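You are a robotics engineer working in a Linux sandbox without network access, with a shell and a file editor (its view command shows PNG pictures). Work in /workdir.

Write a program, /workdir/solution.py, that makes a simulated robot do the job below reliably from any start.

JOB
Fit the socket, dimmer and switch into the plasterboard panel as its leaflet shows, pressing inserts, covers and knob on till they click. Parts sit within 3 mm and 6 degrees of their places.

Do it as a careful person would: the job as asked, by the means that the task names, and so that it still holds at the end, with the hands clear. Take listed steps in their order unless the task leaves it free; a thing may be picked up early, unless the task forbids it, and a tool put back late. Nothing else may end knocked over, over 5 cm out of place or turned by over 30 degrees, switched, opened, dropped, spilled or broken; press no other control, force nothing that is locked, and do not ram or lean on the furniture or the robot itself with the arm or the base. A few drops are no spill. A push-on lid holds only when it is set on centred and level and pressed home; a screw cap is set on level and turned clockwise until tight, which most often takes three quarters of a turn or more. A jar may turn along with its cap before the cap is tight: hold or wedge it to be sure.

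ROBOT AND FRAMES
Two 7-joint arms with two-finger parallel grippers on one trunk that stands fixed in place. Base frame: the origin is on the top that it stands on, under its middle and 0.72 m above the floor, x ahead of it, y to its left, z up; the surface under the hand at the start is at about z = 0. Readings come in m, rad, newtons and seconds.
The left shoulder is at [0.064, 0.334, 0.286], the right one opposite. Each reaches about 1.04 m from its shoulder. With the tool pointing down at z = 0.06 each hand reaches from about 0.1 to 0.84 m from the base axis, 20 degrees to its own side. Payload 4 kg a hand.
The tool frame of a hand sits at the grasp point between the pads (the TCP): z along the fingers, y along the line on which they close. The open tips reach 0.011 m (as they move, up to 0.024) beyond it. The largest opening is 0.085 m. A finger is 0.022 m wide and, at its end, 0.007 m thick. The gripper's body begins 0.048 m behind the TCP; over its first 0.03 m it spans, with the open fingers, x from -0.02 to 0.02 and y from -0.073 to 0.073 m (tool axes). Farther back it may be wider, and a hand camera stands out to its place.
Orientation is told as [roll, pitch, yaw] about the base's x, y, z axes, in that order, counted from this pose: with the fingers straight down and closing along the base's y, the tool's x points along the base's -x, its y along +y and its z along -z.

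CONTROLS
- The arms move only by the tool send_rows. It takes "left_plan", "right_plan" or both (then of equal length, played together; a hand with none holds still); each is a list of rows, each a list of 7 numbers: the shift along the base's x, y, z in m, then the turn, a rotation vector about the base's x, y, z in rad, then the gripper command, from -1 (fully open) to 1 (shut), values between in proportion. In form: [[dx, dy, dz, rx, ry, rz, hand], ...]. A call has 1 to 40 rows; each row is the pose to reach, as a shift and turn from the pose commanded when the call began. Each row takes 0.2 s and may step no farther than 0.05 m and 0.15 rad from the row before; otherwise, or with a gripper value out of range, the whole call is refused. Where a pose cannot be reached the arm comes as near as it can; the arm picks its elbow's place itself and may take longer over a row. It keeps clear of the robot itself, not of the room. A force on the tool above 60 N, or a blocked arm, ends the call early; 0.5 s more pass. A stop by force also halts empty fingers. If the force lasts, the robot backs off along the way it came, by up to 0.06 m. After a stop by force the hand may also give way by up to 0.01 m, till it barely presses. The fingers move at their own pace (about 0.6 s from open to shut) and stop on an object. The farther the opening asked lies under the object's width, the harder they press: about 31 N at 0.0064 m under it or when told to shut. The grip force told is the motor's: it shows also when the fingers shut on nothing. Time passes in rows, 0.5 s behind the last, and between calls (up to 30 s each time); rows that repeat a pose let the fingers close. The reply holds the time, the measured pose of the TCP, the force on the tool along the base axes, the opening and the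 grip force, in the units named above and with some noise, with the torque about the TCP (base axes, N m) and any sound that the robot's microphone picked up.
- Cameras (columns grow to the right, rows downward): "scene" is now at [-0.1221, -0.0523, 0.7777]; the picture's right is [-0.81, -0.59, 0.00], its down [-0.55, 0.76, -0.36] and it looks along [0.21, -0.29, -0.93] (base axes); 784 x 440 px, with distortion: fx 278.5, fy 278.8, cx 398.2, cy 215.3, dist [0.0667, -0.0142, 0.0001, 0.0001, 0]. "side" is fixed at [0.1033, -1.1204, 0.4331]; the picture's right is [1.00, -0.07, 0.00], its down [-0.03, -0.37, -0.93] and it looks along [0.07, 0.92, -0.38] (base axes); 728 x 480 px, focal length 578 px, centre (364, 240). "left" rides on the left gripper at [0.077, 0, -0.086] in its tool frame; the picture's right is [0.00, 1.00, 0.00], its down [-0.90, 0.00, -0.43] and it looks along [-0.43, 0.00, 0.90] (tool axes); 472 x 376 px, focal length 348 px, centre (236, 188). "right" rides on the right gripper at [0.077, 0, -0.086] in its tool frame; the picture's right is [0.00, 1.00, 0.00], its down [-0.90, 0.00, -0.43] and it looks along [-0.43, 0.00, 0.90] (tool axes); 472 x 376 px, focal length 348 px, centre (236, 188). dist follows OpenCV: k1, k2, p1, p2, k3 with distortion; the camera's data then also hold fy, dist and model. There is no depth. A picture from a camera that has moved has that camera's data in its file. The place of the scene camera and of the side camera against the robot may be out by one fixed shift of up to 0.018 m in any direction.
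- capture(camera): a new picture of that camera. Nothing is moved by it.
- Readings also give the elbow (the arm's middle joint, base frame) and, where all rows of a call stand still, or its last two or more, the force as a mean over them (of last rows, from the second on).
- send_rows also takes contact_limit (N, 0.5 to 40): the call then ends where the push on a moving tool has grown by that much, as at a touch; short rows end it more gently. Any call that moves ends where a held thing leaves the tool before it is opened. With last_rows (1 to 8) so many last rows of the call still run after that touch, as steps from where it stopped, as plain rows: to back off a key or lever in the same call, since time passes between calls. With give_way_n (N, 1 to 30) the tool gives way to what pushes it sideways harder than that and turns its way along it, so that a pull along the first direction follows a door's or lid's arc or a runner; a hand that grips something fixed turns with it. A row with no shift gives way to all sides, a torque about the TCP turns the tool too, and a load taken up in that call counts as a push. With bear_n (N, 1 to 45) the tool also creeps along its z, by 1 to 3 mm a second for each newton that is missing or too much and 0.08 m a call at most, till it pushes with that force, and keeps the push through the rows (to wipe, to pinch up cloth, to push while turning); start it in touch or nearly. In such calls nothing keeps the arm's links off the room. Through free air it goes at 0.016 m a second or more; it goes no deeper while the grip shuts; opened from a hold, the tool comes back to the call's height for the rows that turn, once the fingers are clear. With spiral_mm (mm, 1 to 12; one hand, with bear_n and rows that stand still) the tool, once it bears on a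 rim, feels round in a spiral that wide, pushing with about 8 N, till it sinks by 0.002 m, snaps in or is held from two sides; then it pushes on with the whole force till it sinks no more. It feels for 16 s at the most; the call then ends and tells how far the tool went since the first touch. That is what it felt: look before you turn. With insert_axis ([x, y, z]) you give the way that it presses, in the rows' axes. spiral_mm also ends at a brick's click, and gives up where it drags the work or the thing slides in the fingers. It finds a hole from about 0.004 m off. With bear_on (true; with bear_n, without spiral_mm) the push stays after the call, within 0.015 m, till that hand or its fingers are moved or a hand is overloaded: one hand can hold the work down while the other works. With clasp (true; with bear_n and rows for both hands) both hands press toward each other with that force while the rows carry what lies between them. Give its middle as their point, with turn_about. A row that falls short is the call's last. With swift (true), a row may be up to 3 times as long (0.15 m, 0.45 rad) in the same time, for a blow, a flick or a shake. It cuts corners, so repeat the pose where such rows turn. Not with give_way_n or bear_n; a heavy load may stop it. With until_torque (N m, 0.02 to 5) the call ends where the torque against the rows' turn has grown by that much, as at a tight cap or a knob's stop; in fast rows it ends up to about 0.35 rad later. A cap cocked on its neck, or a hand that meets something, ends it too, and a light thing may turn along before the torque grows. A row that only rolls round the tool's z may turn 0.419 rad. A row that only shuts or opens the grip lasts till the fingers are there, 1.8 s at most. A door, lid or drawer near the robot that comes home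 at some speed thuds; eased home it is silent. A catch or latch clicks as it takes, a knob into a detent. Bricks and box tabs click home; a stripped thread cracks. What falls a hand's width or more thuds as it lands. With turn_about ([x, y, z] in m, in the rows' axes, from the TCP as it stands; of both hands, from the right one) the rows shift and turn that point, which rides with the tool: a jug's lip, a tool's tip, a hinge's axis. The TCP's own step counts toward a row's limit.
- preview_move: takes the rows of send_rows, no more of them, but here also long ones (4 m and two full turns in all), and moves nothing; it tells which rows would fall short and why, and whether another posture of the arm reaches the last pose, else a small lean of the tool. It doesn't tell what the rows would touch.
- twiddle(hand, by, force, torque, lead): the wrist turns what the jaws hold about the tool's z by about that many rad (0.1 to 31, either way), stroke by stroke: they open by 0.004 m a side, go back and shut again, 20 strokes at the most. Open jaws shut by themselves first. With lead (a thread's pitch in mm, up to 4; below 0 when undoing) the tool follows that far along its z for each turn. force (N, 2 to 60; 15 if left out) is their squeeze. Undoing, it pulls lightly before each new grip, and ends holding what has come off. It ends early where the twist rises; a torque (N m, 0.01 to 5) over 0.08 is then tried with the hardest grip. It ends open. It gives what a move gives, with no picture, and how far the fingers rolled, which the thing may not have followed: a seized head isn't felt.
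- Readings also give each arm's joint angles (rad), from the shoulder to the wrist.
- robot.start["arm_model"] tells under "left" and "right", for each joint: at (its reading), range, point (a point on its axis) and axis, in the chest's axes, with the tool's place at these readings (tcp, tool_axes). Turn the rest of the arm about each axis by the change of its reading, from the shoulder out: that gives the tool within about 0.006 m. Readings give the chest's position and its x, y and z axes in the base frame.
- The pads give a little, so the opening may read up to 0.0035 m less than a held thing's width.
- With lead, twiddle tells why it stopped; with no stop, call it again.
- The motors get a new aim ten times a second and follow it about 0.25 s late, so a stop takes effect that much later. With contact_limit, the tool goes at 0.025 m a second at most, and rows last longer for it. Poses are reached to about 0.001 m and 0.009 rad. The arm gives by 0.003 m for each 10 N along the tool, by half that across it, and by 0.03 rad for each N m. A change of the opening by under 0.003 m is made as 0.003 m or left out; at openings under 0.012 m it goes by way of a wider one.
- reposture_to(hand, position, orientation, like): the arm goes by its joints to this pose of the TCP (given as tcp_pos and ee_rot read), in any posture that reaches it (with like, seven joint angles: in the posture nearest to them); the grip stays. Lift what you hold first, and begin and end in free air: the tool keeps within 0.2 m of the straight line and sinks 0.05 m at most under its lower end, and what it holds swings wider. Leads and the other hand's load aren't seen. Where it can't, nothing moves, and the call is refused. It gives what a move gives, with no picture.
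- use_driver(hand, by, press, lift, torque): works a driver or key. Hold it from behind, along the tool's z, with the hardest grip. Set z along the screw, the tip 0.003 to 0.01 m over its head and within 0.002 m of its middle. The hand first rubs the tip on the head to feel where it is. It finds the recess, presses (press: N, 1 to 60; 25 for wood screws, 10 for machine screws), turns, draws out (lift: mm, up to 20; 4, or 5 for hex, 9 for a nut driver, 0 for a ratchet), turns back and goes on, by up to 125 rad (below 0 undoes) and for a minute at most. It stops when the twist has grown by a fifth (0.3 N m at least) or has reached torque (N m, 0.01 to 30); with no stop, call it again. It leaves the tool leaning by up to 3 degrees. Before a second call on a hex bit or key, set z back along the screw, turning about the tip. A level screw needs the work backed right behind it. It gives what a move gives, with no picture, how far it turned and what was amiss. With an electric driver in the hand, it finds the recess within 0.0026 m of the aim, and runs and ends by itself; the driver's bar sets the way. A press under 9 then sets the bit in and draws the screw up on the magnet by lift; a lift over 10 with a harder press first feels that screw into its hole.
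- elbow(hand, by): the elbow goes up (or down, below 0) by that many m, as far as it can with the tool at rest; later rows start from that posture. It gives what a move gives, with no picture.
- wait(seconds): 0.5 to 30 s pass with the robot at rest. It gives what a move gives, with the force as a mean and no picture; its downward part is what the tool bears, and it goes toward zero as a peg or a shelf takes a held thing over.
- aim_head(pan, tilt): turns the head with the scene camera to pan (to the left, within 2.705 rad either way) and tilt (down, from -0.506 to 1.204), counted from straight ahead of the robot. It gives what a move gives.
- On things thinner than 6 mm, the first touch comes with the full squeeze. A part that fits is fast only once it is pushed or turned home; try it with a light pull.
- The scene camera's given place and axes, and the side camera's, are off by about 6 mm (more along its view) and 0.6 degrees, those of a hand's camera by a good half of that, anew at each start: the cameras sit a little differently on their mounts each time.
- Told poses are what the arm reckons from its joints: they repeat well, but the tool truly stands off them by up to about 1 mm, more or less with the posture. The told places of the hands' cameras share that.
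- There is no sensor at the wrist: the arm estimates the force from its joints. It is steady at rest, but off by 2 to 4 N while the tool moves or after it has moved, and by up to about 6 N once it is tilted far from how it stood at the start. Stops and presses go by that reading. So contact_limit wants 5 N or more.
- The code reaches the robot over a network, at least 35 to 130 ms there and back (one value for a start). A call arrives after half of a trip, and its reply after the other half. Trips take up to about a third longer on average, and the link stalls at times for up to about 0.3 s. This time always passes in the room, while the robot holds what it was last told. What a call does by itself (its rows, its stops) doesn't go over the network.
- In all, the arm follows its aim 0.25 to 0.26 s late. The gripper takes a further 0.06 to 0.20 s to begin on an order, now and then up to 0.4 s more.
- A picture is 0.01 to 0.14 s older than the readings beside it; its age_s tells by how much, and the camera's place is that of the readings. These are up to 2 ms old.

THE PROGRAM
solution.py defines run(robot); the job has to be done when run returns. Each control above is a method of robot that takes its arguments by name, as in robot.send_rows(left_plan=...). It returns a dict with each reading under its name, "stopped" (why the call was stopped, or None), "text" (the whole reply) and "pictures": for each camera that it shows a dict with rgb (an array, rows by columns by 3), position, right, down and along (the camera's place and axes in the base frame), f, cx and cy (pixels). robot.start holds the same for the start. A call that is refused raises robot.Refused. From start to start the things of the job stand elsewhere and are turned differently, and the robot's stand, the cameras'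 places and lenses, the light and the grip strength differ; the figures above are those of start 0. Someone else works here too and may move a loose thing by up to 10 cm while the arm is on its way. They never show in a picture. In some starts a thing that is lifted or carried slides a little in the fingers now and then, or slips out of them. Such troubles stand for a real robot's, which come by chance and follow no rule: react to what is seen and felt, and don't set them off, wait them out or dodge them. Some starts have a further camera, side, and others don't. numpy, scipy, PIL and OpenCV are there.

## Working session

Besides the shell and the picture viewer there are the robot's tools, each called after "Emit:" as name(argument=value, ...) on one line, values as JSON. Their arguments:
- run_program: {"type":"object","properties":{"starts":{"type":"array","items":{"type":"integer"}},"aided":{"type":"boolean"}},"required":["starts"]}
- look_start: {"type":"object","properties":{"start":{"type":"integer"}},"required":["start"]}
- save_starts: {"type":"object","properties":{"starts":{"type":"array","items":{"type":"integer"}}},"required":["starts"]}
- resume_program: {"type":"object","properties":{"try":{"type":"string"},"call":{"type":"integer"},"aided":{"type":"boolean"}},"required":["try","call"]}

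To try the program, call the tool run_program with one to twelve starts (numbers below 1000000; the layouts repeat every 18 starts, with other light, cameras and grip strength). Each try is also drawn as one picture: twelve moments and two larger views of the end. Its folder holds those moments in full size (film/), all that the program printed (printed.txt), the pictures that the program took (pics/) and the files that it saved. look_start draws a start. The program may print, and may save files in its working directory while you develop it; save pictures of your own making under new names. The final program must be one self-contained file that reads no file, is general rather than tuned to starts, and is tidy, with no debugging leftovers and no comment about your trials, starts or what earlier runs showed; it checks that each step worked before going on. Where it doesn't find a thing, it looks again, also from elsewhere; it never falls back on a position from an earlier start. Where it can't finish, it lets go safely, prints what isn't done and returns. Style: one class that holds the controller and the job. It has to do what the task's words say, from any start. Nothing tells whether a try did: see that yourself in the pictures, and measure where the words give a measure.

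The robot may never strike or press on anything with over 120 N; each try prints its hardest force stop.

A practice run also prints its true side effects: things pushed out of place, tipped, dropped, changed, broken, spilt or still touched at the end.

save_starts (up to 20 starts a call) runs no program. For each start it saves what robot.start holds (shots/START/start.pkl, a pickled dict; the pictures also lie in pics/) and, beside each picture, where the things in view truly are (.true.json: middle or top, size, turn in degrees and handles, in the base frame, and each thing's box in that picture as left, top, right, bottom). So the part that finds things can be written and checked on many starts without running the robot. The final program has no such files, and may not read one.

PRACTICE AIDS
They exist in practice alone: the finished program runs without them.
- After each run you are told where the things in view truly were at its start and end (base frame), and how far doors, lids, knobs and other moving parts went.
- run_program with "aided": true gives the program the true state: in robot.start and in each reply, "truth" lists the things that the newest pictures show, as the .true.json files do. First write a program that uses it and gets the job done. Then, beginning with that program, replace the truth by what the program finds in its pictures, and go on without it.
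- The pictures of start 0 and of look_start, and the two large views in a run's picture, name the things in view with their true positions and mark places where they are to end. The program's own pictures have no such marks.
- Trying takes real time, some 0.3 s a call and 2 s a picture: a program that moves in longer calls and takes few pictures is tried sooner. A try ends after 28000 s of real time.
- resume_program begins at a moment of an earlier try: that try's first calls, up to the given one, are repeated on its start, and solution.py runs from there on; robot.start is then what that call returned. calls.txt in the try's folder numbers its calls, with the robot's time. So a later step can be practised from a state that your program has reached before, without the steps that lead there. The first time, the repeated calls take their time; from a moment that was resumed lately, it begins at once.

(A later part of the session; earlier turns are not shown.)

View /workdir/pics/m0.png

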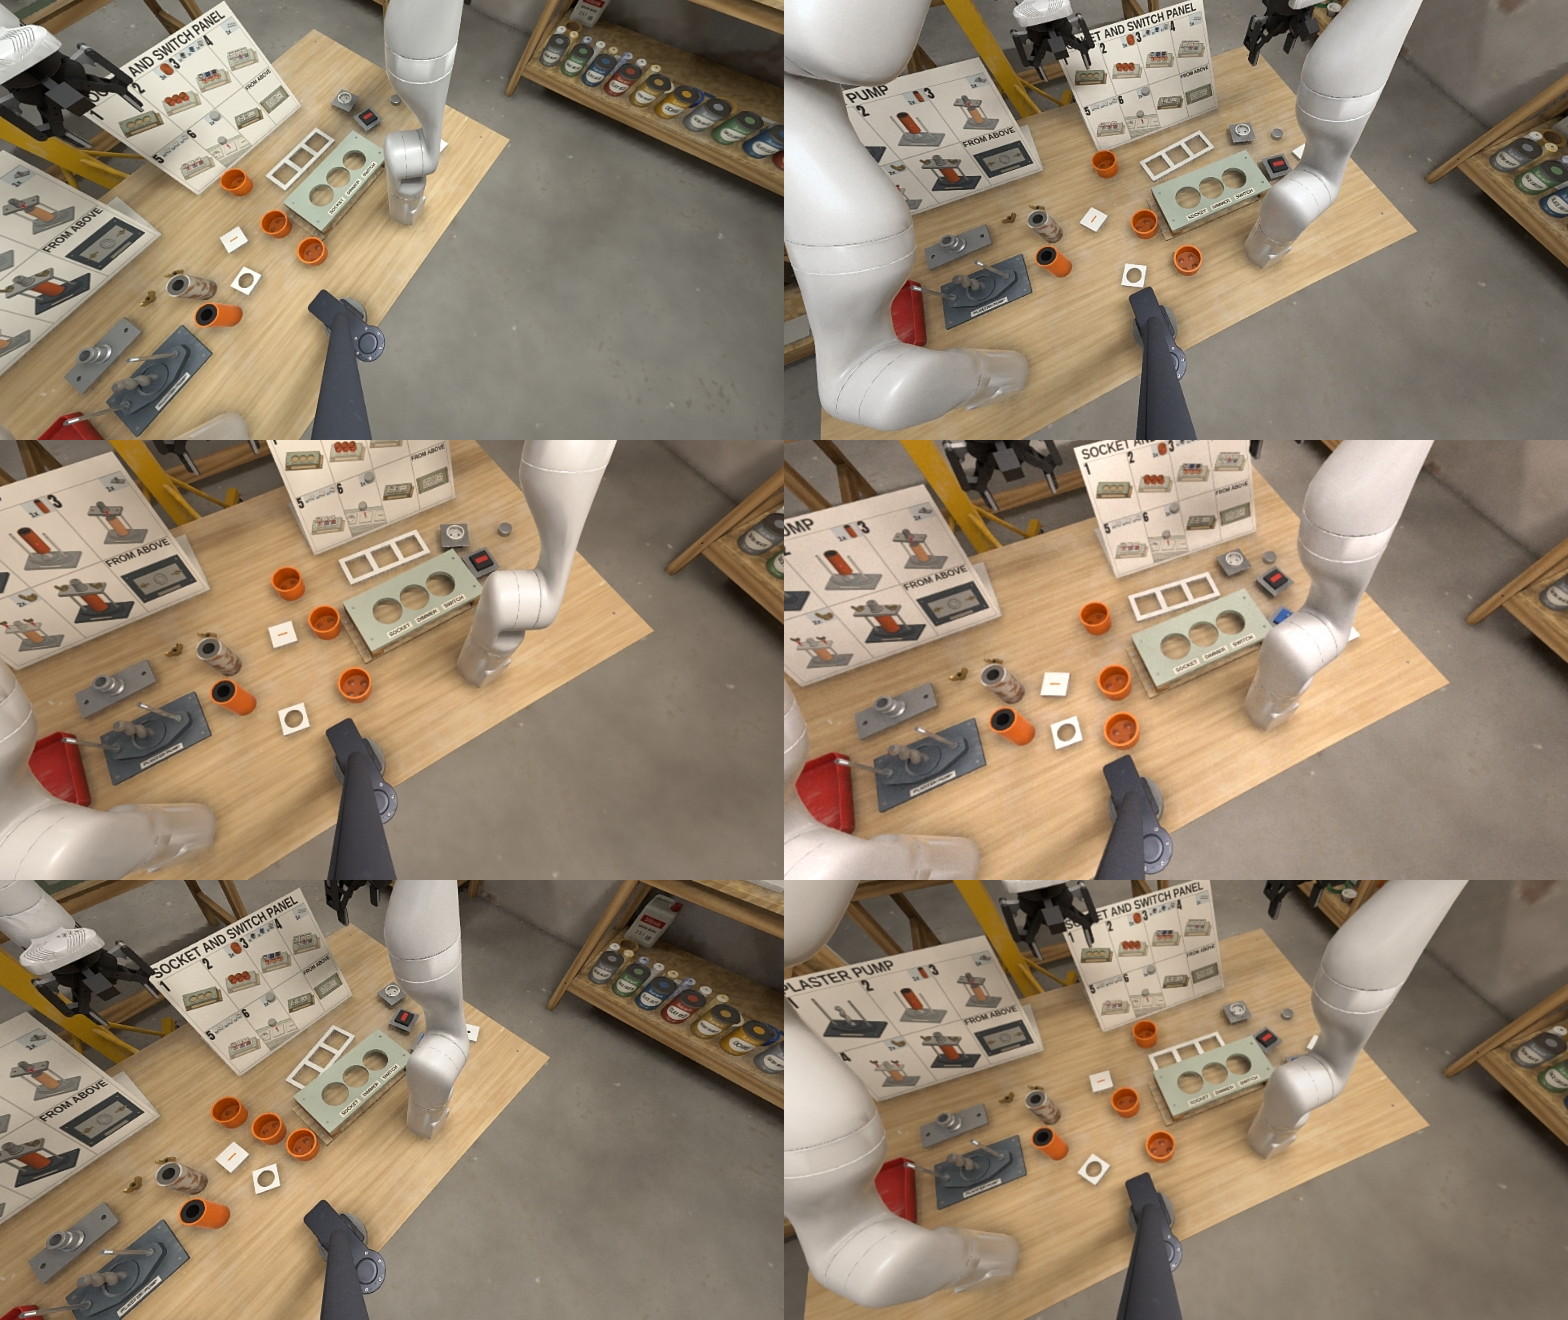

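View /workdir/pics/m2.png

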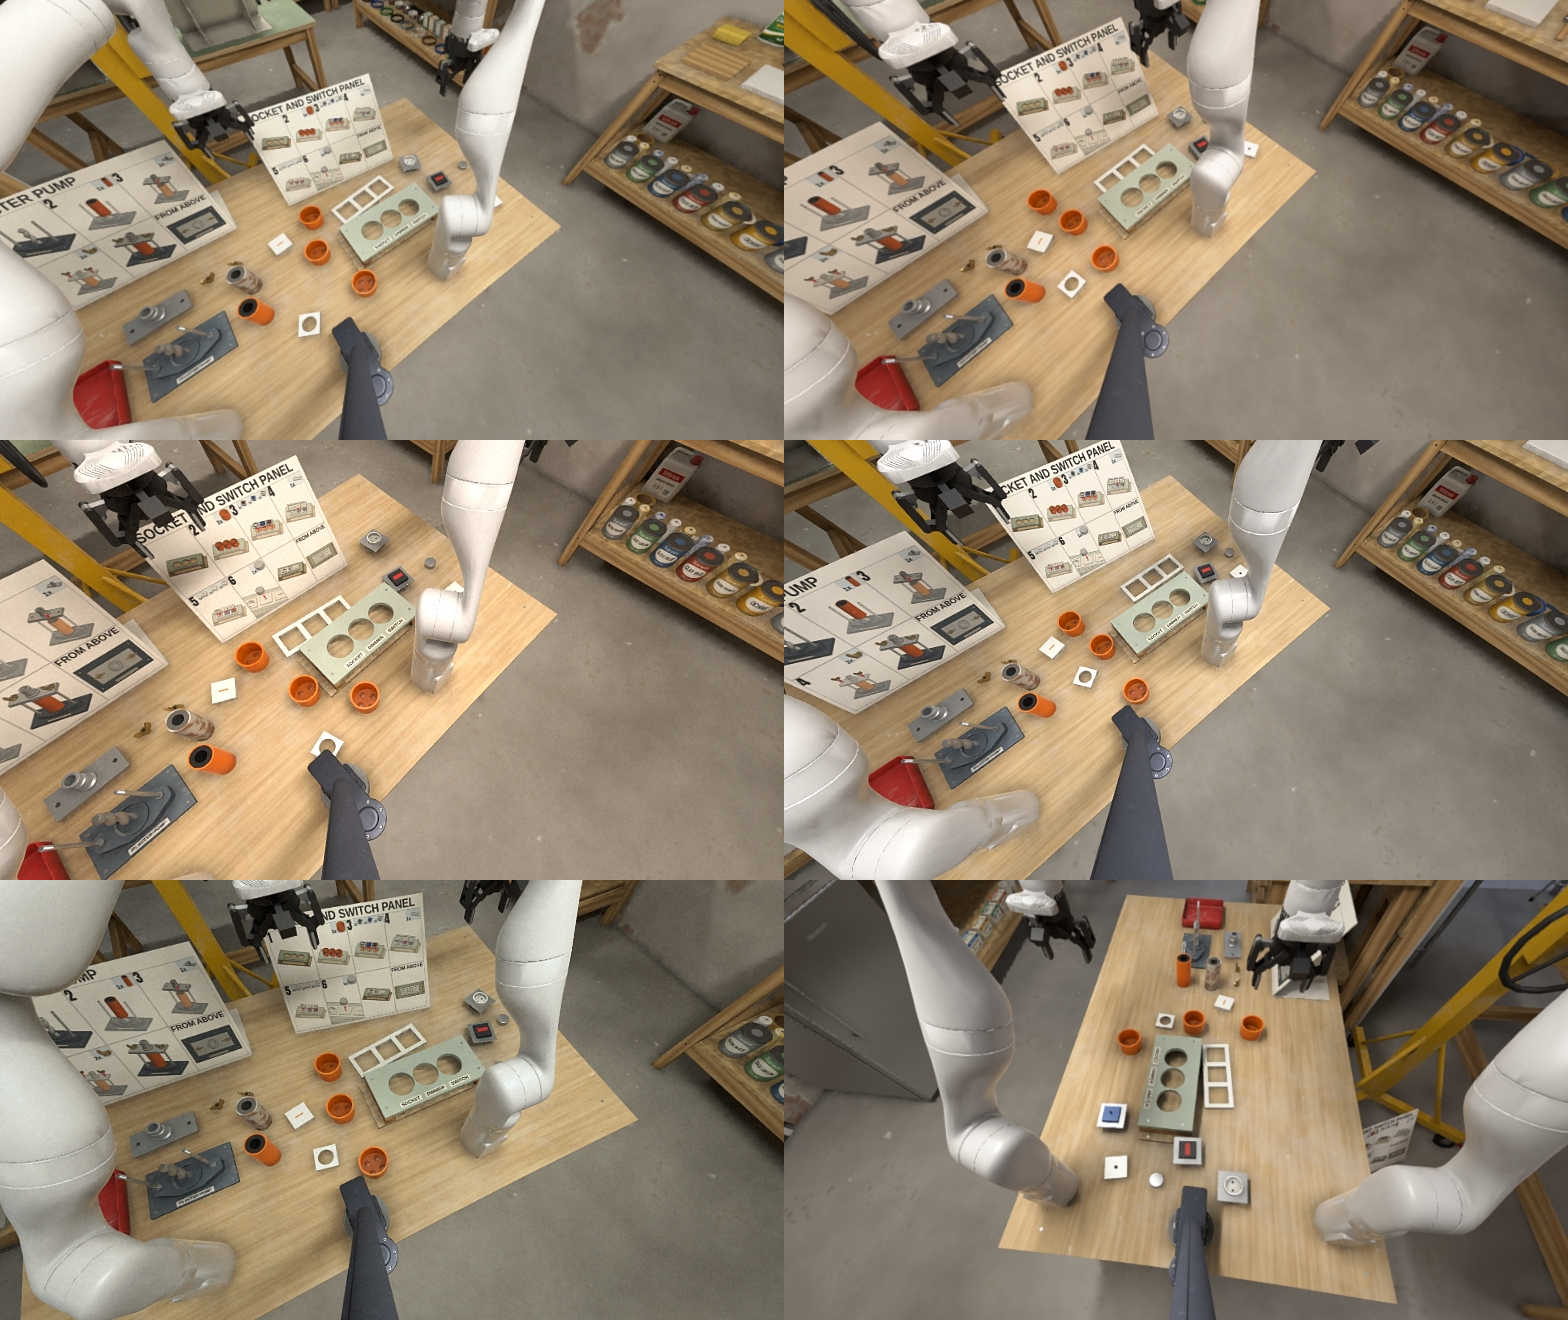

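Emit:
look_start(start=17)

```text
time: 0.0
left_tcp_pos: [0.5463, 0.36, 0.2786]
left_ee_rot: [0.0, 0.0, 0.0]
left_ft_force: [0.0, 0.0, 0.0]
left_moment: [0.0, 0.0, 0.0]
left_opening: 0.0852
left_finger_force: 0.0
left_joint angles: [0.361, 0.499, 0.695, 1.388, -0.318, 1.368, -2.803]
left_elbow: [0.2541, 0.2641, 0.653]
right_tcp_pos: [0.4419, -0.1267, 0.3359]
right_ee_rot: [0.0, 0.0, 0.0]
right_ft_force: [0.0, 0.0, 0.0]
right_moment: [0.0, 0.0, 0.0]
right_opening: 0.0852
right_finger_force: 0.1
right_joint angles: [0.038, 0.361, -0.66, 1.4, 0.22, 1.454, 2.45]
right_elbow: [0.2049, -0.3309, 0.6809]
chest position: [0.0001, -0.0, 0.2858]
chest axes: [[1.0, 0.0, 0.0], [0.0, 1.0, 0.0], [0.0, 0.0, 1.0]]
head pan, tilt: [0.115, 1.066]
pictures: runs/003_start17/pics/000_scene.png, runs/003_start17/pics/000_right.png, runs/003_start17/pics/000_left.png, runs/003_start17/pics/000_side.png
```

Emit:
save_starts(starts=[18,19,20,21,22,23,24,25,26,27,28,29,30,31,32,33,34,35,53,71])

```text
shots/18: start.pkl, pics/000_scene.true.json, pics/000_right.true.json, pics/000_left.true.json, pics/000_side.true.json
shots/19: start.pkl, pics/000_scene.true.json, pics/000_right.true.json, pics/000_left.true.json, pics/000_side.true.json
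shots/20: start.pkl, pics/000_scene.true.json, pics/000_right.true.json, pics/000_left.true.json, pics/000_side.true.json
shots/21: start.pkl, pics/000_scene.true.json, pics/000_right.true.json, pics/000_left.true.json, pics/000_side.true.json
shots/22: start.pkl, pics/000_scene.true.json, pics/000_right.true.json, pics/000_left.true.json, pics/000_side.true.json
shots/23: start.pkl, pics/000_scene.true.json, pics/000_right.true.json, pics/000_left.true.json, pics/000_side.true.json
shots/24: start.pkl, pics/000_scene.true.json, pics/000_right.true.json, pics/000_left.true.json, pics/000_side.true.json
shots/25: start.pkl, pics/000_scene.true.json, pics/000_right.true.json, pics/000_left.true.json, pics/000_side.true.json
shots/26: start.pkl, pics/000_scene.true.json, pics/000_right.true.json, pics/000_left.true.json, pics/000_side.true.json
shots/27: start.pkl, pics/000_scene.true.json, pics/000_right.true.json, pics/000_left.true.json, pics/000_side.true.json
shots/28: start.pkl, pics/000_scene.true.json, pics/000_right.true.json, pics/000_left.true.json, pics/000_side.true.json
shots/29: start.pkl, pics/000_scene.true.json, pics/000_right.true.json, pics/000_left.true.json, pics/000_side.true.json
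shots/30: start.pkl, pics/000_scene.true.json, pics/000_right.true.json, pics/000_left.true.json, pics/000_side.true.json
shots/31: start.pkl, pics/000_scene.true.json, pics/000_right.true.json, pics/000_left.true.json, pics/000_side.true.json
shots/32: start.pkl, pics/000_scene.true.json, pics/000_right.true.json, pics/000_left.true.json, pics/000_side.true.json
shots/33: start.pkl, pics/000_scene.true.json, pics/000_right.true.json, pics/000_left.true.json, pics/000_side.true.json
shots/34: start.pkl, pics/000_scene.true.json, pics/000_right.true.json, pics/000_left.true.json, pics/000_side.true.json
shots/35: start.pkl, pics/000_scene.true.json, pics/000_right.true.json, pics/000_left.true.json, pics/000_side.true.json
shots/53: start.pkl, pics/000_scene.true.json, pics/000_right.true.json, pics/000_left.true.json, pics/000_side.true.json
shots/71: start.pkl, pics/000_scene.true.json, pics/000_right.true.json, pics/000_left.true.json, pics/000_side.true.json
```

View /workdir/pics/m1.png

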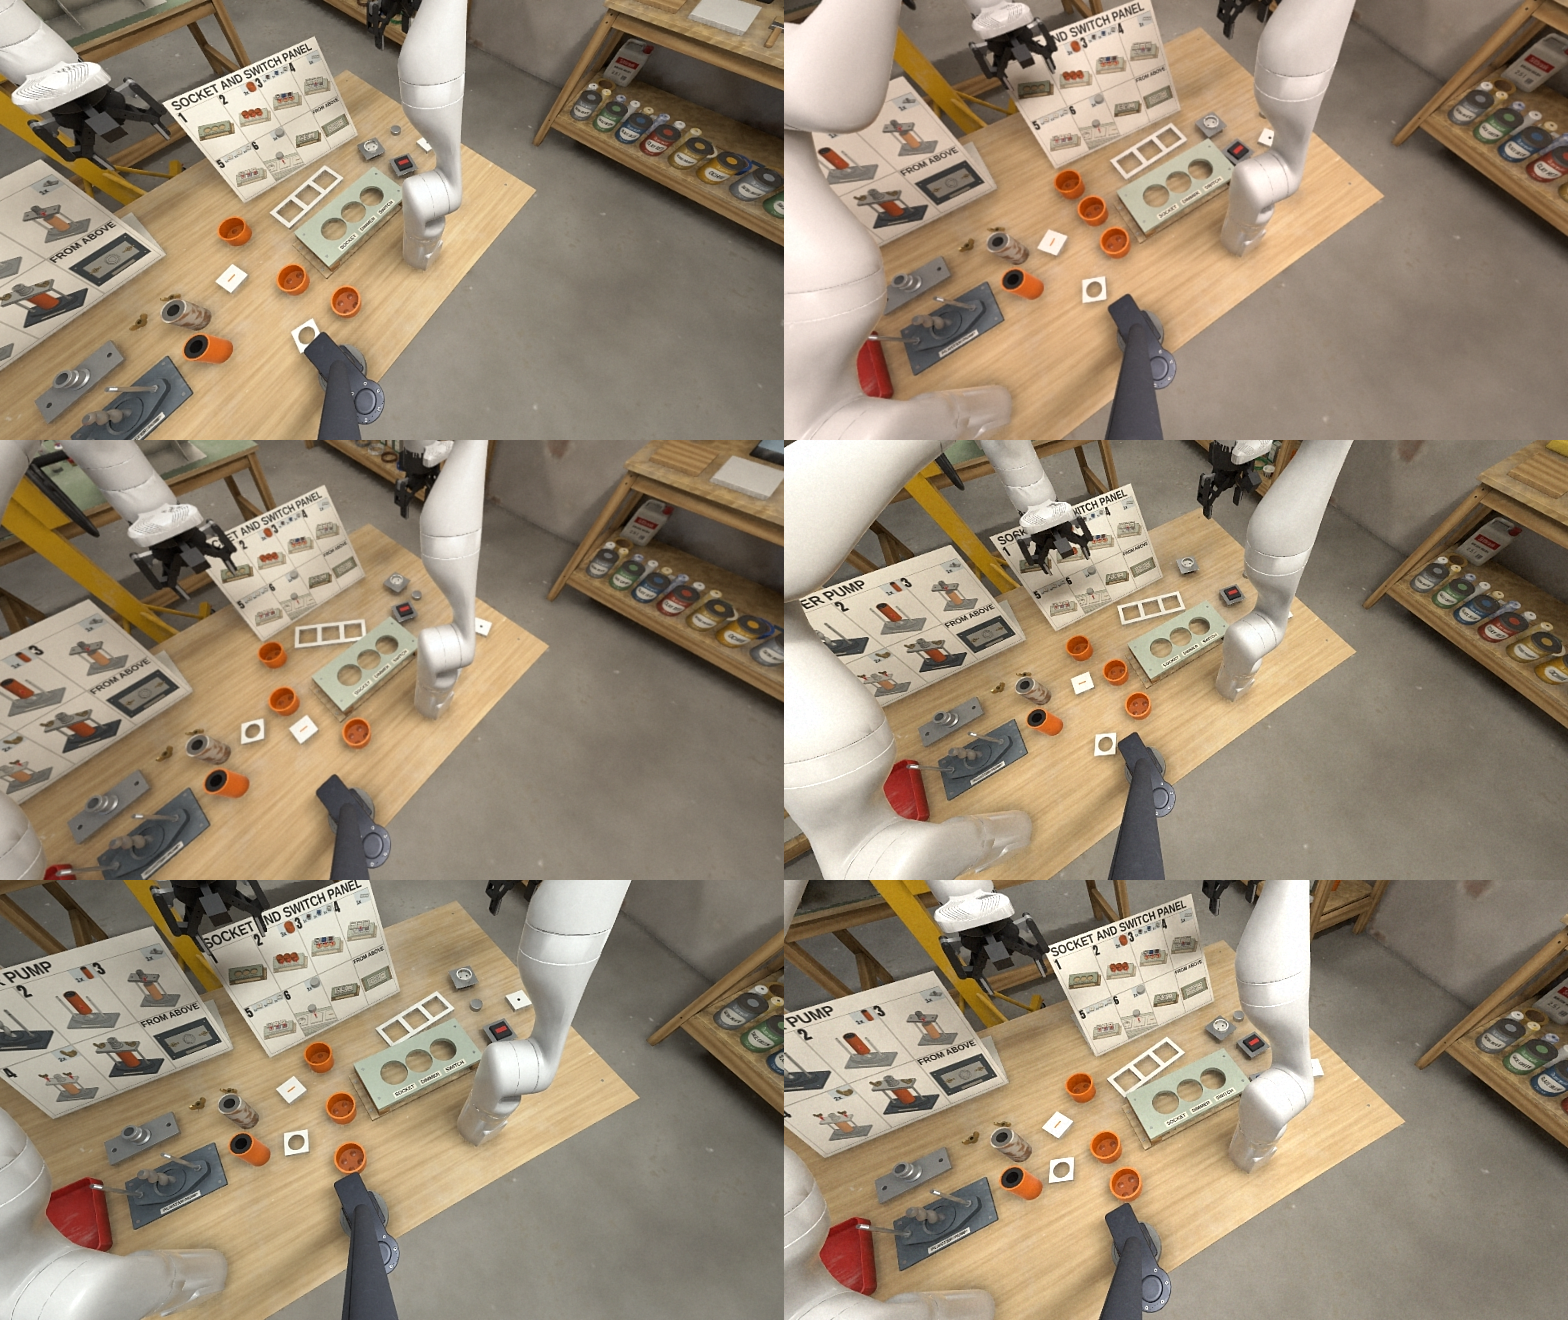

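View /workdir/runs/003_start17/pics/000_scene.png

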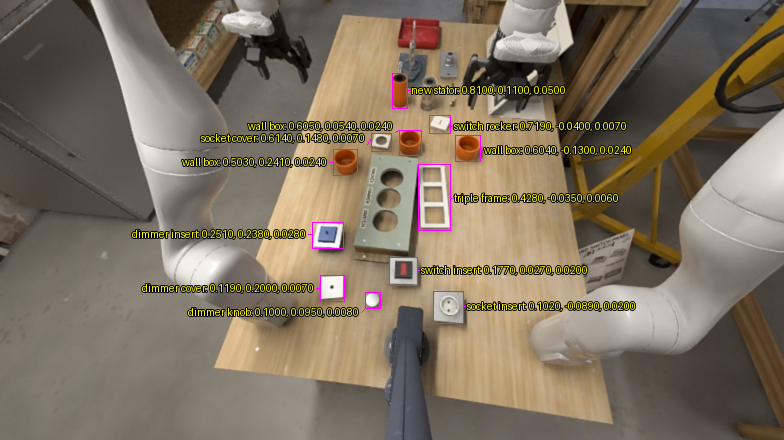

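View /workdir/runs/003_start17/pics/000_side.png

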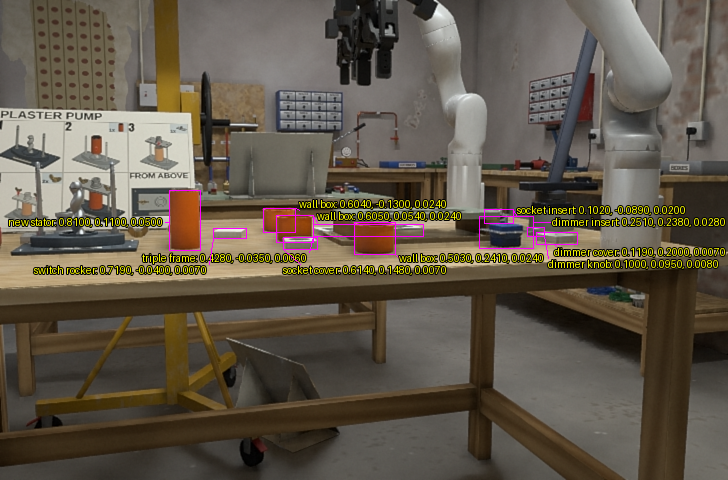

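```bash
cd /workdir; cat > tab2.py <<'E'
import json,glob,pickle
import numpy as np
from PIL import Image
for s in list(range(17,36))+[53,71]:
    T={}
    for f in glob.glob(f'shots/{s}/pics/*.true.json'):
        for t in json.load(open(f))['things']:
            T[(t['name'],tuple(t['centre']))]=t
    d=pickle.load(open(f'shots/{s}/start.pkl','rb'))
    print('start',s,list(d['pictures']),d['left_tcp_pos'],d['right_tcp_pos'],d['head pan, tilt'], d['pictures']['scene']['f'],[ (k,T[k]['yaw']) for k in T if 'frame' in k[0] or 'leaf' in k[0]])
im=Image.new('RGB',(784*2,440*2))
for i,s in enumerate([17,35,53,71]):
    im.paste(Image.open(f'shots/{s}/pics/000_scene.png'),((i%2)*784,(i//2)*440))
im.save(f'pics/m3.png')
E
python3 tab2.py
```

```text
start 17 ['scene', 'right', 'left', 'side'] [0.5463, 0.36, 0.2786] [0.4419, -0.1267, 0.3359] [0.115, 1.066] 304.5 [(('triple frame', (0.428, -0.035, 0.006)), -173.0)]
start 18 ['scene', 'right', 'left', 'side'] [0.4545, -0.0692, 0.3678] [0.4316, -0.5837, 0.3037] [-0.749, 1.141] 286.8 [(('triple frame', (0.42, -0.278, 0.006)), -90.0), (('panel leaflet', (0.662, -0.22, 0.133)), -91.0)]
start 19 ['scene', 'right', 'left', 'side'] [0.4586, -0.0313, 0.3685] [0.3782, -0.5845, 0.2656] [-0.723, 1.065] 317.6 [(('triple frame', (0.43, -0.257, 0.006)), -82.0), (('panel leaflet', (0.641, -0.251, 0.133)), -89.0)]
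start 20 ['scene', 'right', 'left', 'side'] [0.4557, -0.0607, 0.3681] [0.2082, -0.7819, 0.3102] [-0.515, 1.11] 308.8 [(('triple frame', (0.424, -0.291, 0.006)), -94.0), (('panel leaflet', (0.606, -0.352, 0.133)), -93.0)]
start 21 ['scene', 'right', 'left', 'side'] [0.5424, -0.0178, 0.2887] [0.354, -0.5013, 0.368] [-0.396, 1.192] 299.3 [(('triple frame', (0.416, -0.281, 0.006)), -96.0), (('panel leaflet', (0.624, -0.385, 0.133)), -93.0), (('pump leaflet', (0.649, 0.335, 0.133)), -90.0)]
start 22 ['scene', 'right', 'left', 'side'] [0.4565, -0.0551, 0.3679] [0.2105, -0.7813, 0.2611] [-0.822, 0.988] 309.8 [(('triple frame', (0.398, -0.27, 0.006)), -77.0), (('panel leaflet', (0.609, -0.284, 0.133)), -90.0)]
start 23 ['scene', 'right', 'left', 'side'] [0.3687, -0.0729, 0.3451] [0.4348, -0.5376, 0.2726] [-0.391, 1.108] 307.8 [(('triple frame', (0.372, -0.255, 0.006)), -91.0), (('panel leaflet', (0.654, -0.256, 0.133)), -87.0)]
start 24 ['scene', 'right', 'left', 'side'] [0.4546, -0.0698, 0.3679] [0.4006, -0.4823, 0.2823] [-0.569, 1.1] 260.9 [(('triple frame', (0.425, -0.243, 0.006)), -86.0), (('panel leaflet', (0.614, -0.32, 0.133)), -96.0)]
start 25 ['scene', 'right', 'left', 'side'] [0.4593, -0.007, 0.3639] [0.3683, -0.4963, 0.3544] [-0.468, 1.105] 289.8 [(('triple frame', (0.421, -0.286, 0.006)), -86.0), (('panel leaflet', (0.606, -0.246, 0.133)), -93.0)]
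start 26 ['scene', 'right', 'left', 'side'] [0.5408, -0.0546, 0.2886] [0.358, -0.5146, 0.3652] [-0.73, 0.974] 310.0 [(('triple frame', (0.44, -0.27, 0.006)), -126.0), (('panel leaflet', (0.658, -0.312, 0.133)), -91.0)]
start 27 ['scene', 'right', 'left', 'side'] [0.4589, -0.0357, 0.3693] [0.2073, -0.7815, 0.2587] [-0.508, 1.145] 294.9 [(('triple frame', (0.436, -0.275, 0.006)), -106.0), (('panel leaflet', (0.629, -0.173, 0.133)), -89.0)]
start 28 ['scene', 'right', 'left', 'side'] [0.4587, -0.0381, 0.3678] [0.3846, -0.5798, 0.3213] [-0.503, 1.08] 265.9 [(('triple frame', (0.406, -0.356, 0.006)), -81.0), (('panel leaflet', (0.596, -0.15, 0.133)), -85.0)]
start 29 ['scene', 'right', 'left', 'side'] [0.5428, -0.0156, 0.3041] [0.4434, -0.5111, 0.2698] [-0.501, 1.089] 319.9 [(('triple frame', (0.413, -0.228, 0.006)), -77.0), (('panel leaflet', (0.621, -0.321, 0.133)), -88.0), (('pump leaflet', (0.649, 0.335, 0.133)), -90.0)]
start 30 ['scene', 'right', 'left', 'side'] [0.4564, -0.0567, 0.3682] [0.1728, -0.6605, 0.3309] [-0.571, 1.107] 312.0 [(('triple frame', (0.406, -0.264, 0.006)), -82.0), (('panel leaflet', (0.613, -0.261, 0.133)), -95.0)]
start 31 ['scene', 'right', 'left', 'side'] [0.453, -0.0746, 0.3621] [0.1697, -0.6628, 0.3074] [-0.852, 1.201] 274.6 [(('triple frame', (0.375, -0.276, 0.006)), -89.0), (('panel leaflet', (0.6, -0.317, 0.133)), -95.0)]
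start 32 ['scene', 'right', 'left', 'side'] [0.4589, -0.0304, 0.3673] [0.4245, -0.6214, 0.2663] [-0.281, 1.037] 354.2 [(('triple frame', (0.383, -0.213, 0.006)), -96.0), (('panel leaflet', (0.595, -0.217, 0.133)), -94.0)]
start 33 ['scene', 'right', 'left', 'side'] [0.5366, -0.0885, 0.2625] [0.2076, -0.7813, 0.2891] [-0.155, 1.028] 278.2 [(('triple frame', (0.409, -0.351, 0.006)), -89.0), (('panel leaflet', (0.656, -0.266, 0.133)), -93.0)]
start 34 ['scene', 'right', 'left', 'side'] [0.4529, -0.0807, 0.2994] [0.4693, -0.588, 0.262] [-0.67, 1.073] 293.8 [(('triple frame', (0.402, -0.233, 0.006)), -82.0), (('panel leaflet', (0.628, -0.233, 0.133)), -100.0)]
start 35 ['scene', 'right', 'left', 'side'] [0.4972, 0.3443, 0.2895] [0.3712, -0.0603, 0.3429] [0.133, 1.08] 316.8 [(('triple frame', (0.428, -0.035, 0.006)), -173.0)]
start 53 ['scene', 'right', 'left', 'side'] [0.3984, 0.2309, 0.3385] [0.4541, -0.0695, 0.2916] [0.058, 0.932] 265.3 [(('triple frame', (0.428, -0.035, 0.006)), -173.0)]
start 71 ['scene', 'right', 'left', 'side'] [0.5012, 0.4309, 0.3332] [0.374, -0.0416, 0.344] [0.047, 1.058] 301.4 [(('triple frame', (0.428, -0.035, 0.006)), -173.0)]
```

```bash
cd /workdir; mkdir -p dev; cat > dev/base.py <<'E'
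import numpy as np, cv2, time, os, pickle
from scipy.spatial.transform import Rotation as Rot
R0=np.diag([-1.,1.,-1.])
def rot(rpy): return Rot.from_euler('xyz',rpy).as_matrix()@R0
class B:
    def __init__(s,robot):
        s.r=robot; s.last=robot.start; s.grip={'left':-1,'right':-1}
    def pose(s,h): return np.array(s.last[h+'_tcp_pos']), rot(s.last[h+'_ee_rot'])
    def upd(s,r):
        s.last={**s.last,**r}
        return r
    def move(s,h,p,R=None,g=None,step=0.04,**kw):
        p0,Ra=s.pose(h)
        if R is None: R=Ra
        if g is not None: s.grip[h]=g
        d=np.array(p)-p0; w=Rot.from_matrix(R@Ra.T).as_rotvec()
        n=int(max(1,np.ceil(np.linalg.norm(d)/step),np.ceil(np.linalg.norm(w)/0.13)))
        rows=[list(map(float,[*(d*k/n),*(w*k/n),s.grip[h]])) for k in range(1,n+1)]
        r=s.upd(s.r.send_rows(**{h+'_plan':rows},**kw))
        p1,R1=s.pose(h)
        print('move',h,np.round(p,4),'->',p1,s.last[h+'_ee_rot'],'F',s.last[h+'_ft_force'],'open',s.last[h+'_opening'],r['stopped'],list(r.get('pictures',{})), 'q',s.last[h+'_joint angles'],'t',s.last['time'])
        return r
    def cap(s,c):
        r=s.upd(s.r.capture(camera=c))
        return r['pictures'][c]
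    def look(s,h,target,dirn,dist,xdir):
        # camera looks along dirn at target from dist; picture's down is near xdir
        a=np.array(dirn,float); a/=np.linalg.norm(a)
        dn=np.array(xdir,float); dn-=a*(dn@a); dn/=np.linalg.norm(dn)
        rt=np.cross(dn,a)
        Ct=np.array([[0,1,0],[-0.9035,0,-0.4286],[-0.4286,0,0.9035]]).T
        R=np.array([rt,dn,a]).T@Ct.T
        p=np.array(target)-a*dist-R@np.array([0.077,0,-0.086])
        s.move(h,p,R)
        return s.cap(h)
E
cat dev/base.py > solution.py; cat >> solution.py <<'E'
def run(robot):
    b=B(robot)
    print(os.getcwd(), os.listdir('.'), os.path.exists('/workdir/dev/base.py'))
    print([m for m in dir(robot) if not m.startswith('_')])
    b.move('left',[0.40,0.25,0.40])
    b.move('right',[0.36,-0.5,0.36])
    b.move('right',[0.40,-0.3,0.33])
    n=np.array([0.88,0,-0.47])
    for z,x in ((0.19,0.668),(0.07,0.604)):
        for y in (-0.37,-0.27,-0.17,-0.07):
            b.look('right',[x,y,z],[0.8,0,-0.6],0.19,[0,0,1])
    b.move('right',[0.40,-0.3,0.25],rot([0,0,0]))
    r=robot.capture(camera='right'); print(r['text'])
    for t,dd in (([0.29,-0.275,0.05],0.30),([0.29,-0.275,0.05],0.2),([0.42,-0.278,0.01],0.22),([0.442,-0.521,0.03],0.17),([0.336,-0.509,0.03],0.17)):
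        b.look('right',t,[0.2,0,-1],dd,[1,0,0])
E
```

```text
(no output)
```

Emit:
run_program(starts=[0], aided=true)

```text
start 0: the program ran to its end; ended at 33 s after 31 calls; force stops 0; side effects: none; picture: runs/005_start0/film.png
truly, at the start (base frame, m): wall box middle [0.18, -0.077, 0.024], turned -109.0 degrees; wall box middle [0.313, -0.076, 0.024], turned -74.0 degrees; wall box middle [0.496, -0.101, 0.024], turned -74.0 degrees; triple frame middle [0.42, -0.278, 0.006], turned -90.0 degrees; socket insert middle [0.442, -0.521, 0.02], turned -82.0 degrees; dimmer insert middle [0.194, -0.488, 0.028], turned -86.0 degrees; switch insert middle [0.336, -0.509, 0.02], turned -104.0 degrees; socket cover middle [0.272, 0.079, 0.007], turned -79.0 degrees; dimmer cover middle [0.109, -0.565, 0.007], turned -94.0 degrees; switch rocker middle [0.382, 0.022, 0.007], turned -106.0 degrees; dimmer knob middle [0.321, -0.637, 0.008], turned -76.0 degrees; worn stator middle [0.34, 0.155, 0.05], turned -90.0 degrees; panel leaflet middle [0.662, -0.22, 0.133], turned -91.0 degrees; wing nut middle [0.43, 0.17, 0.012], turned -120.0 degrees; new stator middle [0.24, 0.16, 0.05], turned -90.0 degrees
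truly, at the end (base frame, m): wall box middle [0.18, -0.077, 0.024], turned -109.0 degrees; wall box middle [0.313, -0.076, 0.024], turned -74.0 degrees; wall box middle [0.496, -0.101, 0.024], turned -74.0 degrees; triple frame middle [0.42, -0.278, 0.006], turned -90.0 degrees; socket insert middle [0.442, -0.521, 0.02], turned -82.0 degrees; dimmer insert middle [0.194, -0.488, 0.028], turned -86.0 degrees; switch insert middle [0.336, -0.509, 0.02], turned -104.0 degrees; socket cover middle [0.272, 0.079, 0.007], turned -79.0 degrees; dimmer cover middle [0.109, -0.565, 0.007], turned -94.0 degrees; switch rocker middle [0.382, 0.022, 0.007], turned -106.0 degrees; dimmer knob middle [0.321, -0.637, 0.008], turned -76.0 degrees; worn stator middle [0.34, 0.155, 0.05], turned -90.0 degrees; wing nut middle [0.43, 0.245, 0.012], turned -70.0 degrees; new stator middle [0.24, 0.16, 0.05], turned -90.0 degrees; wing nut middle [0.43, 0.17, 0.012], turned -120.0 degrees; outlet flange middle [0.405, 0.375, 0.027], turned -87.0 degrees
 0.456, 0.946, 1.714, -0.723, 0.782, -2.45] t 10.0
move right [ 0.6242 -0.27    0.2637] -> [ 0.6239 -0.2693  0.2638] [0.0, -0.492, -0.002] F [-2.6, -0.4, -2.0] open 0.0852 None [] q [0.838, 0.476, 1.019, 1.728, -0.646, 0.723, -2.717] t 11.4
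move right [ 0.6242 -0.17    0.2637] -> [ 0.6243 -0.1691  0.2634] [-0.003, -0.485, 0.002] F [-2.8, 1.0, -2.1] open 0.0852 None [] q [1.075, 0.599, 1.147, 1.637, -0.674, 0.805, -2.911] t 12.8
move right [ 0.6242 -0.07    0.2637] -> [ 0.6245 -0.0706  0.2644] [-0.003, -0.487, 0.0] F [-2.0, 0.0, -1.2] open 0.0852 None [] q [1.243, 0.803, 1.34, 1.48, -0.833, 0.988, -3.023] t 14.2
move right [ 0.5602 -0.37    0.1437] -> [ 0.5596 -0.3703  0.1435] [0.01, -0.482, -0.002] F [-1.9, 2.0, -2.1] open 0.0852 None [] q [0.545, 0.552, 0.934, 2.107, -1.323, 0.553, -1.801] t 16.7
move right [ 0.5602 -0.27    0.1437] -> [ 0.5604 -0.27    0.1436] [-0.003, -0.485, 0.002] F [-2.8, -0.8, -0.4] open 0.0852 None [] q [0.862, 0.578, 0.984, 2.1, -1.239, 0.454, -2.138] t 18.2
move right [ 0.5602 -0.17    0.1437] -> [ 0.5604 -0.1702  0.1436] [-0.007, -0.485, 0.0] F [-1.4, -0.7, -1.8] open 0.0852 None [] q [1.147, 0.686, 1.086, 2.007, -1.103, 0.496, -2.534] t 19.6
move right [ 0.5602 -0.07    0.1437] -> [ 0.56   -0.0694  0.1441] [-0.003, -0.485, 0.0] F [-1.6, 0.5, -2.3] open 0.0852 None [] q [1.34, 0.833, 1.176, 1.84, -1.004, 0.627, -2.882] t 20.9
move right [ 0.4  -0.3   0.25] -> [ 0.3999 -0.3008  0.2498] [0.011, 0.0, 0.0] F [-1.8, 0.5, -1.0] open 0.0852 None [] q [1.183, 0.4, 1.501, 1.927, -0.436, 1.22, -2.672] t 23.3
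taken
move right [ 0.285 -0.275  0.242] -> [ 0.2851 -0.275   0.2423] [-0.003, 0.241, -0.001] F [-0.4, -0.4, -0.6] open 0.0852 None [] q [1.438, 0.428, 1.689, 2.059, -0.353, 1.395, -2.721] t 24.7
move right [ 0.3046 -0.275   0.144 ] -> [ 0.3046 -0.2751  0.1433] [-0.002, 0.255, 0.0] F [-1.8, -0.4, 0.1] open 0.0852 None [] q [1.094, 0.618, 1.347, 2.175, -0.578, 1.168, -2.531] t 26.1
move right [ 0.4306 -0.278   0.1236] -> [ 0.4314 -0.2775  0.123 ] [-0.002, 0.25, 0.002] F [-2.6, 0.0, 0.0] open 0.0852 None [] q [0.808, 0.827, 1.161, 1.803, -0.693, 1.314, -2.538] t 27.6
move right [ 0.4624 -0.521   0.0946] -> [ 0.4619 -0.5196  0.0955] [0.0, 0.237, 0.003] F [-2.0, 0.2, -0.7] open 0.0852 None [] q [0.201, 0.939, 1.066, 1.606, -0.665, 1.267, -2.135] t 30.6
move right [ 0.3564 -0.509   0.0946] -> [ 0.3561 -0.5108  0.0948] [0.005, 0.25, -0.006] F [-1.6, -0.4, -0.1] open 0.0852 None [] q [0.255, 0.819, 1.134, 1.953, -0.634, 1.084, -1.965] t 32.7
```

```bash
cd /workdir; ls -R runs/005_start0; head -c 1500 runs/005_start0/printed.txt; cat runs/005_start0/calls.txt | head -20
cat > dev/mont.py <<'E'
import sys
from PIL import Image, ImageDraw
# mont.py out cols scale [r] files...
out=sys.argv[1]; cols=int(sys.argv[2]); sc=float(sys.argv[3]); fs=sys.argv[4:]
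rotf=False
if fs[0]=='r': rotf=True; fs=fs[1:]
ims=[Image.open(f).convert('RGB') for f in fs]
if rotf: ims=[i.rotate(180) for i in ims]
ims=[i.resize((int(i.width*sc),int(i.height*sc)),Image.LANCZOS) for i in ims]
w=max(i.width for i in ims); h=max(i.height for i in ims)
M=Image.new('RGB',(w*cols,h*((len(ims)+cols-1)//cols)))
for k,i in enumerate(ims):
    ImageDraw.Draw(i).text((3,3),fs[k].split('/')[-1],fill=(255,0,255))
    M.paste(i,((k%cols)*w,(k//cols)*h))
M.save(out)
E
```

```text
runs/005_start0:
calls.txt
film
film.png
pics
printed.txt
solution.py

runs/005_start0/film:
00_0s.png
01_8s.png
02_8s.png
03_14s.png
04_14s.png
05_20s.png
06_20s.png
07_25s.png
08_25s.png
09_31s.png
10_31s.png
11_33s.png

runs/005_start0/pics:
000_left.json
000_left.png
000_right.json
000_right.png
000_scene.json
000_scene.png
000_side.json
000_side.png
006_right.json
006_right.png
008_right.json
008_right.png
010_right.json
010_right.png
013_right.json
013_right.png
015_right.json
015_right.png
017_right.json
017_right.png
020_right.json
020_right.png
022_right.json
022_right.png
024_right.json
024_right.png
027_right.json
027_right.png
029_right.json
029_right.png
031_right.json
031_right.png
034_right.json
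034_right.png
036_right.json
036_right.png
/workdir/runs/005_start0 ['.link', 'solution.py', 'printed.txt', 'pics'] True
['Refused', 'start']
move left [0.4  0.25 0.4 ] -> [0.4003 0.2501 0.4002] [0.0, 0.002, -0.002] F [-0.9, 0.0, -1.2] open 0.0852 None [] q [0.382, 0.082, 0.175, 1.475, -0.016, 1.588, 2.934] t 2.4
move right [ 0.36 -0.5   0.36] -> [ 0.3603 -0.4999  0.3596] [-0.002, 0.002, 0.0] F [-1.8, 1.4, -0.8] open 0.0852 None [] q [-0.356, 0.075, 0.176, 1.613, -0.01, 1.457, -2.608] t 4.6
move right [ 0.4  -0.3   0.33] -> [ 0.3999 -0.2997  0.3303] [-0.002, 0.0, 0.0] F [-1.4, -0.3, -1.5] open 0.0852 None [] q [1.159, 0.129, 1.225, 1.726, -0.122, 1.374, -3.054] t 7.9
move right [ 0.6242 -0.37    0.2637] -> [ 0.6244 -0.3712  0.2638] [0.004, -0.476, 0.0] F [-0.8, 0.5, -1.7] open 0.0852 None [] q [0.55, 0.456, 0.946, 1.714, -0.723, 0.782, -2.45] t 10.0
move right [ 0.6242 -0.27    0.2637] -> [ 0.6239 -0.2693  0.2638] [0.0, -0.492, -0.002] F [-2.6, -0.4, -2.0] open 0.0852 None [] q [0.838, 0.476, 1.019, 1.728, -0.646, 0.723, -2.717] t 11.4
move right [ 0.6242 -0.17    0.2637] -> [ 0.6243 -0.1691  0.2634] [-0.003, -0.485, 0.002] F [-2.8, 1.0, -2.1] open 0.0852 None [] q [1.075, 0.599, 1.147, 1.637, -0.674, 0.805, -2.911] t 12.8
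move right [ 0.6242 -0.07    0.2637] -> [ 0.6245 -0.0706  0.2644] [-0.003, -0.487, 0.0] F [-2.0, 0.0, -1.2] open 0.0852 None [] q [1.243, 0.803, 1.34, 1.48, -0.833, 0.988, -3.023] t 14.2
move right [ 0.5602 -0.37    0.1437] -> [ 0.5596 -0.3703  0.1435] [0.01, -0.482, -0.002] F [-1.9, 2.0, -2.1] open1 2.4 s send_rows
2 4.6 s send_rows
3 7.9 s send_rows
4 10.0 s send_rows
5 10.1 s capture
6 11.4 s send_rows
7 11.6 s capture
8 12.8 s send_rows
9 12.9 s capture
10 14.2 s send_rows
11 14.3 s capture
12 16.7 s send_rows
13 16.9 s capture
14 18.2 s send_rows
15 18.3 s capture
16 19.6 s send_rows
17 19.7 s capture
18 20.9 s send_rows
19 21.1 s capture
20 23.3 s send_rows
```

```bash
cd /workdir; P=runs/005_start0/pics; python3 dev/mont.py pics/a.png 4 1 r $P/013_right.png $P/010_right.png $P/008_right.png $P/006_right.png $P/022_right.png $P/020_right.png $P/017_right.png $P/015_right.png;  python3 dev/mont.py pics/b.png 3 1.3 r $P/024_right.png $P/027_right.png $P/029_right.png $P/031_right.png $P/034_right.png $P/036_right.png
```

```text
(no output)
```

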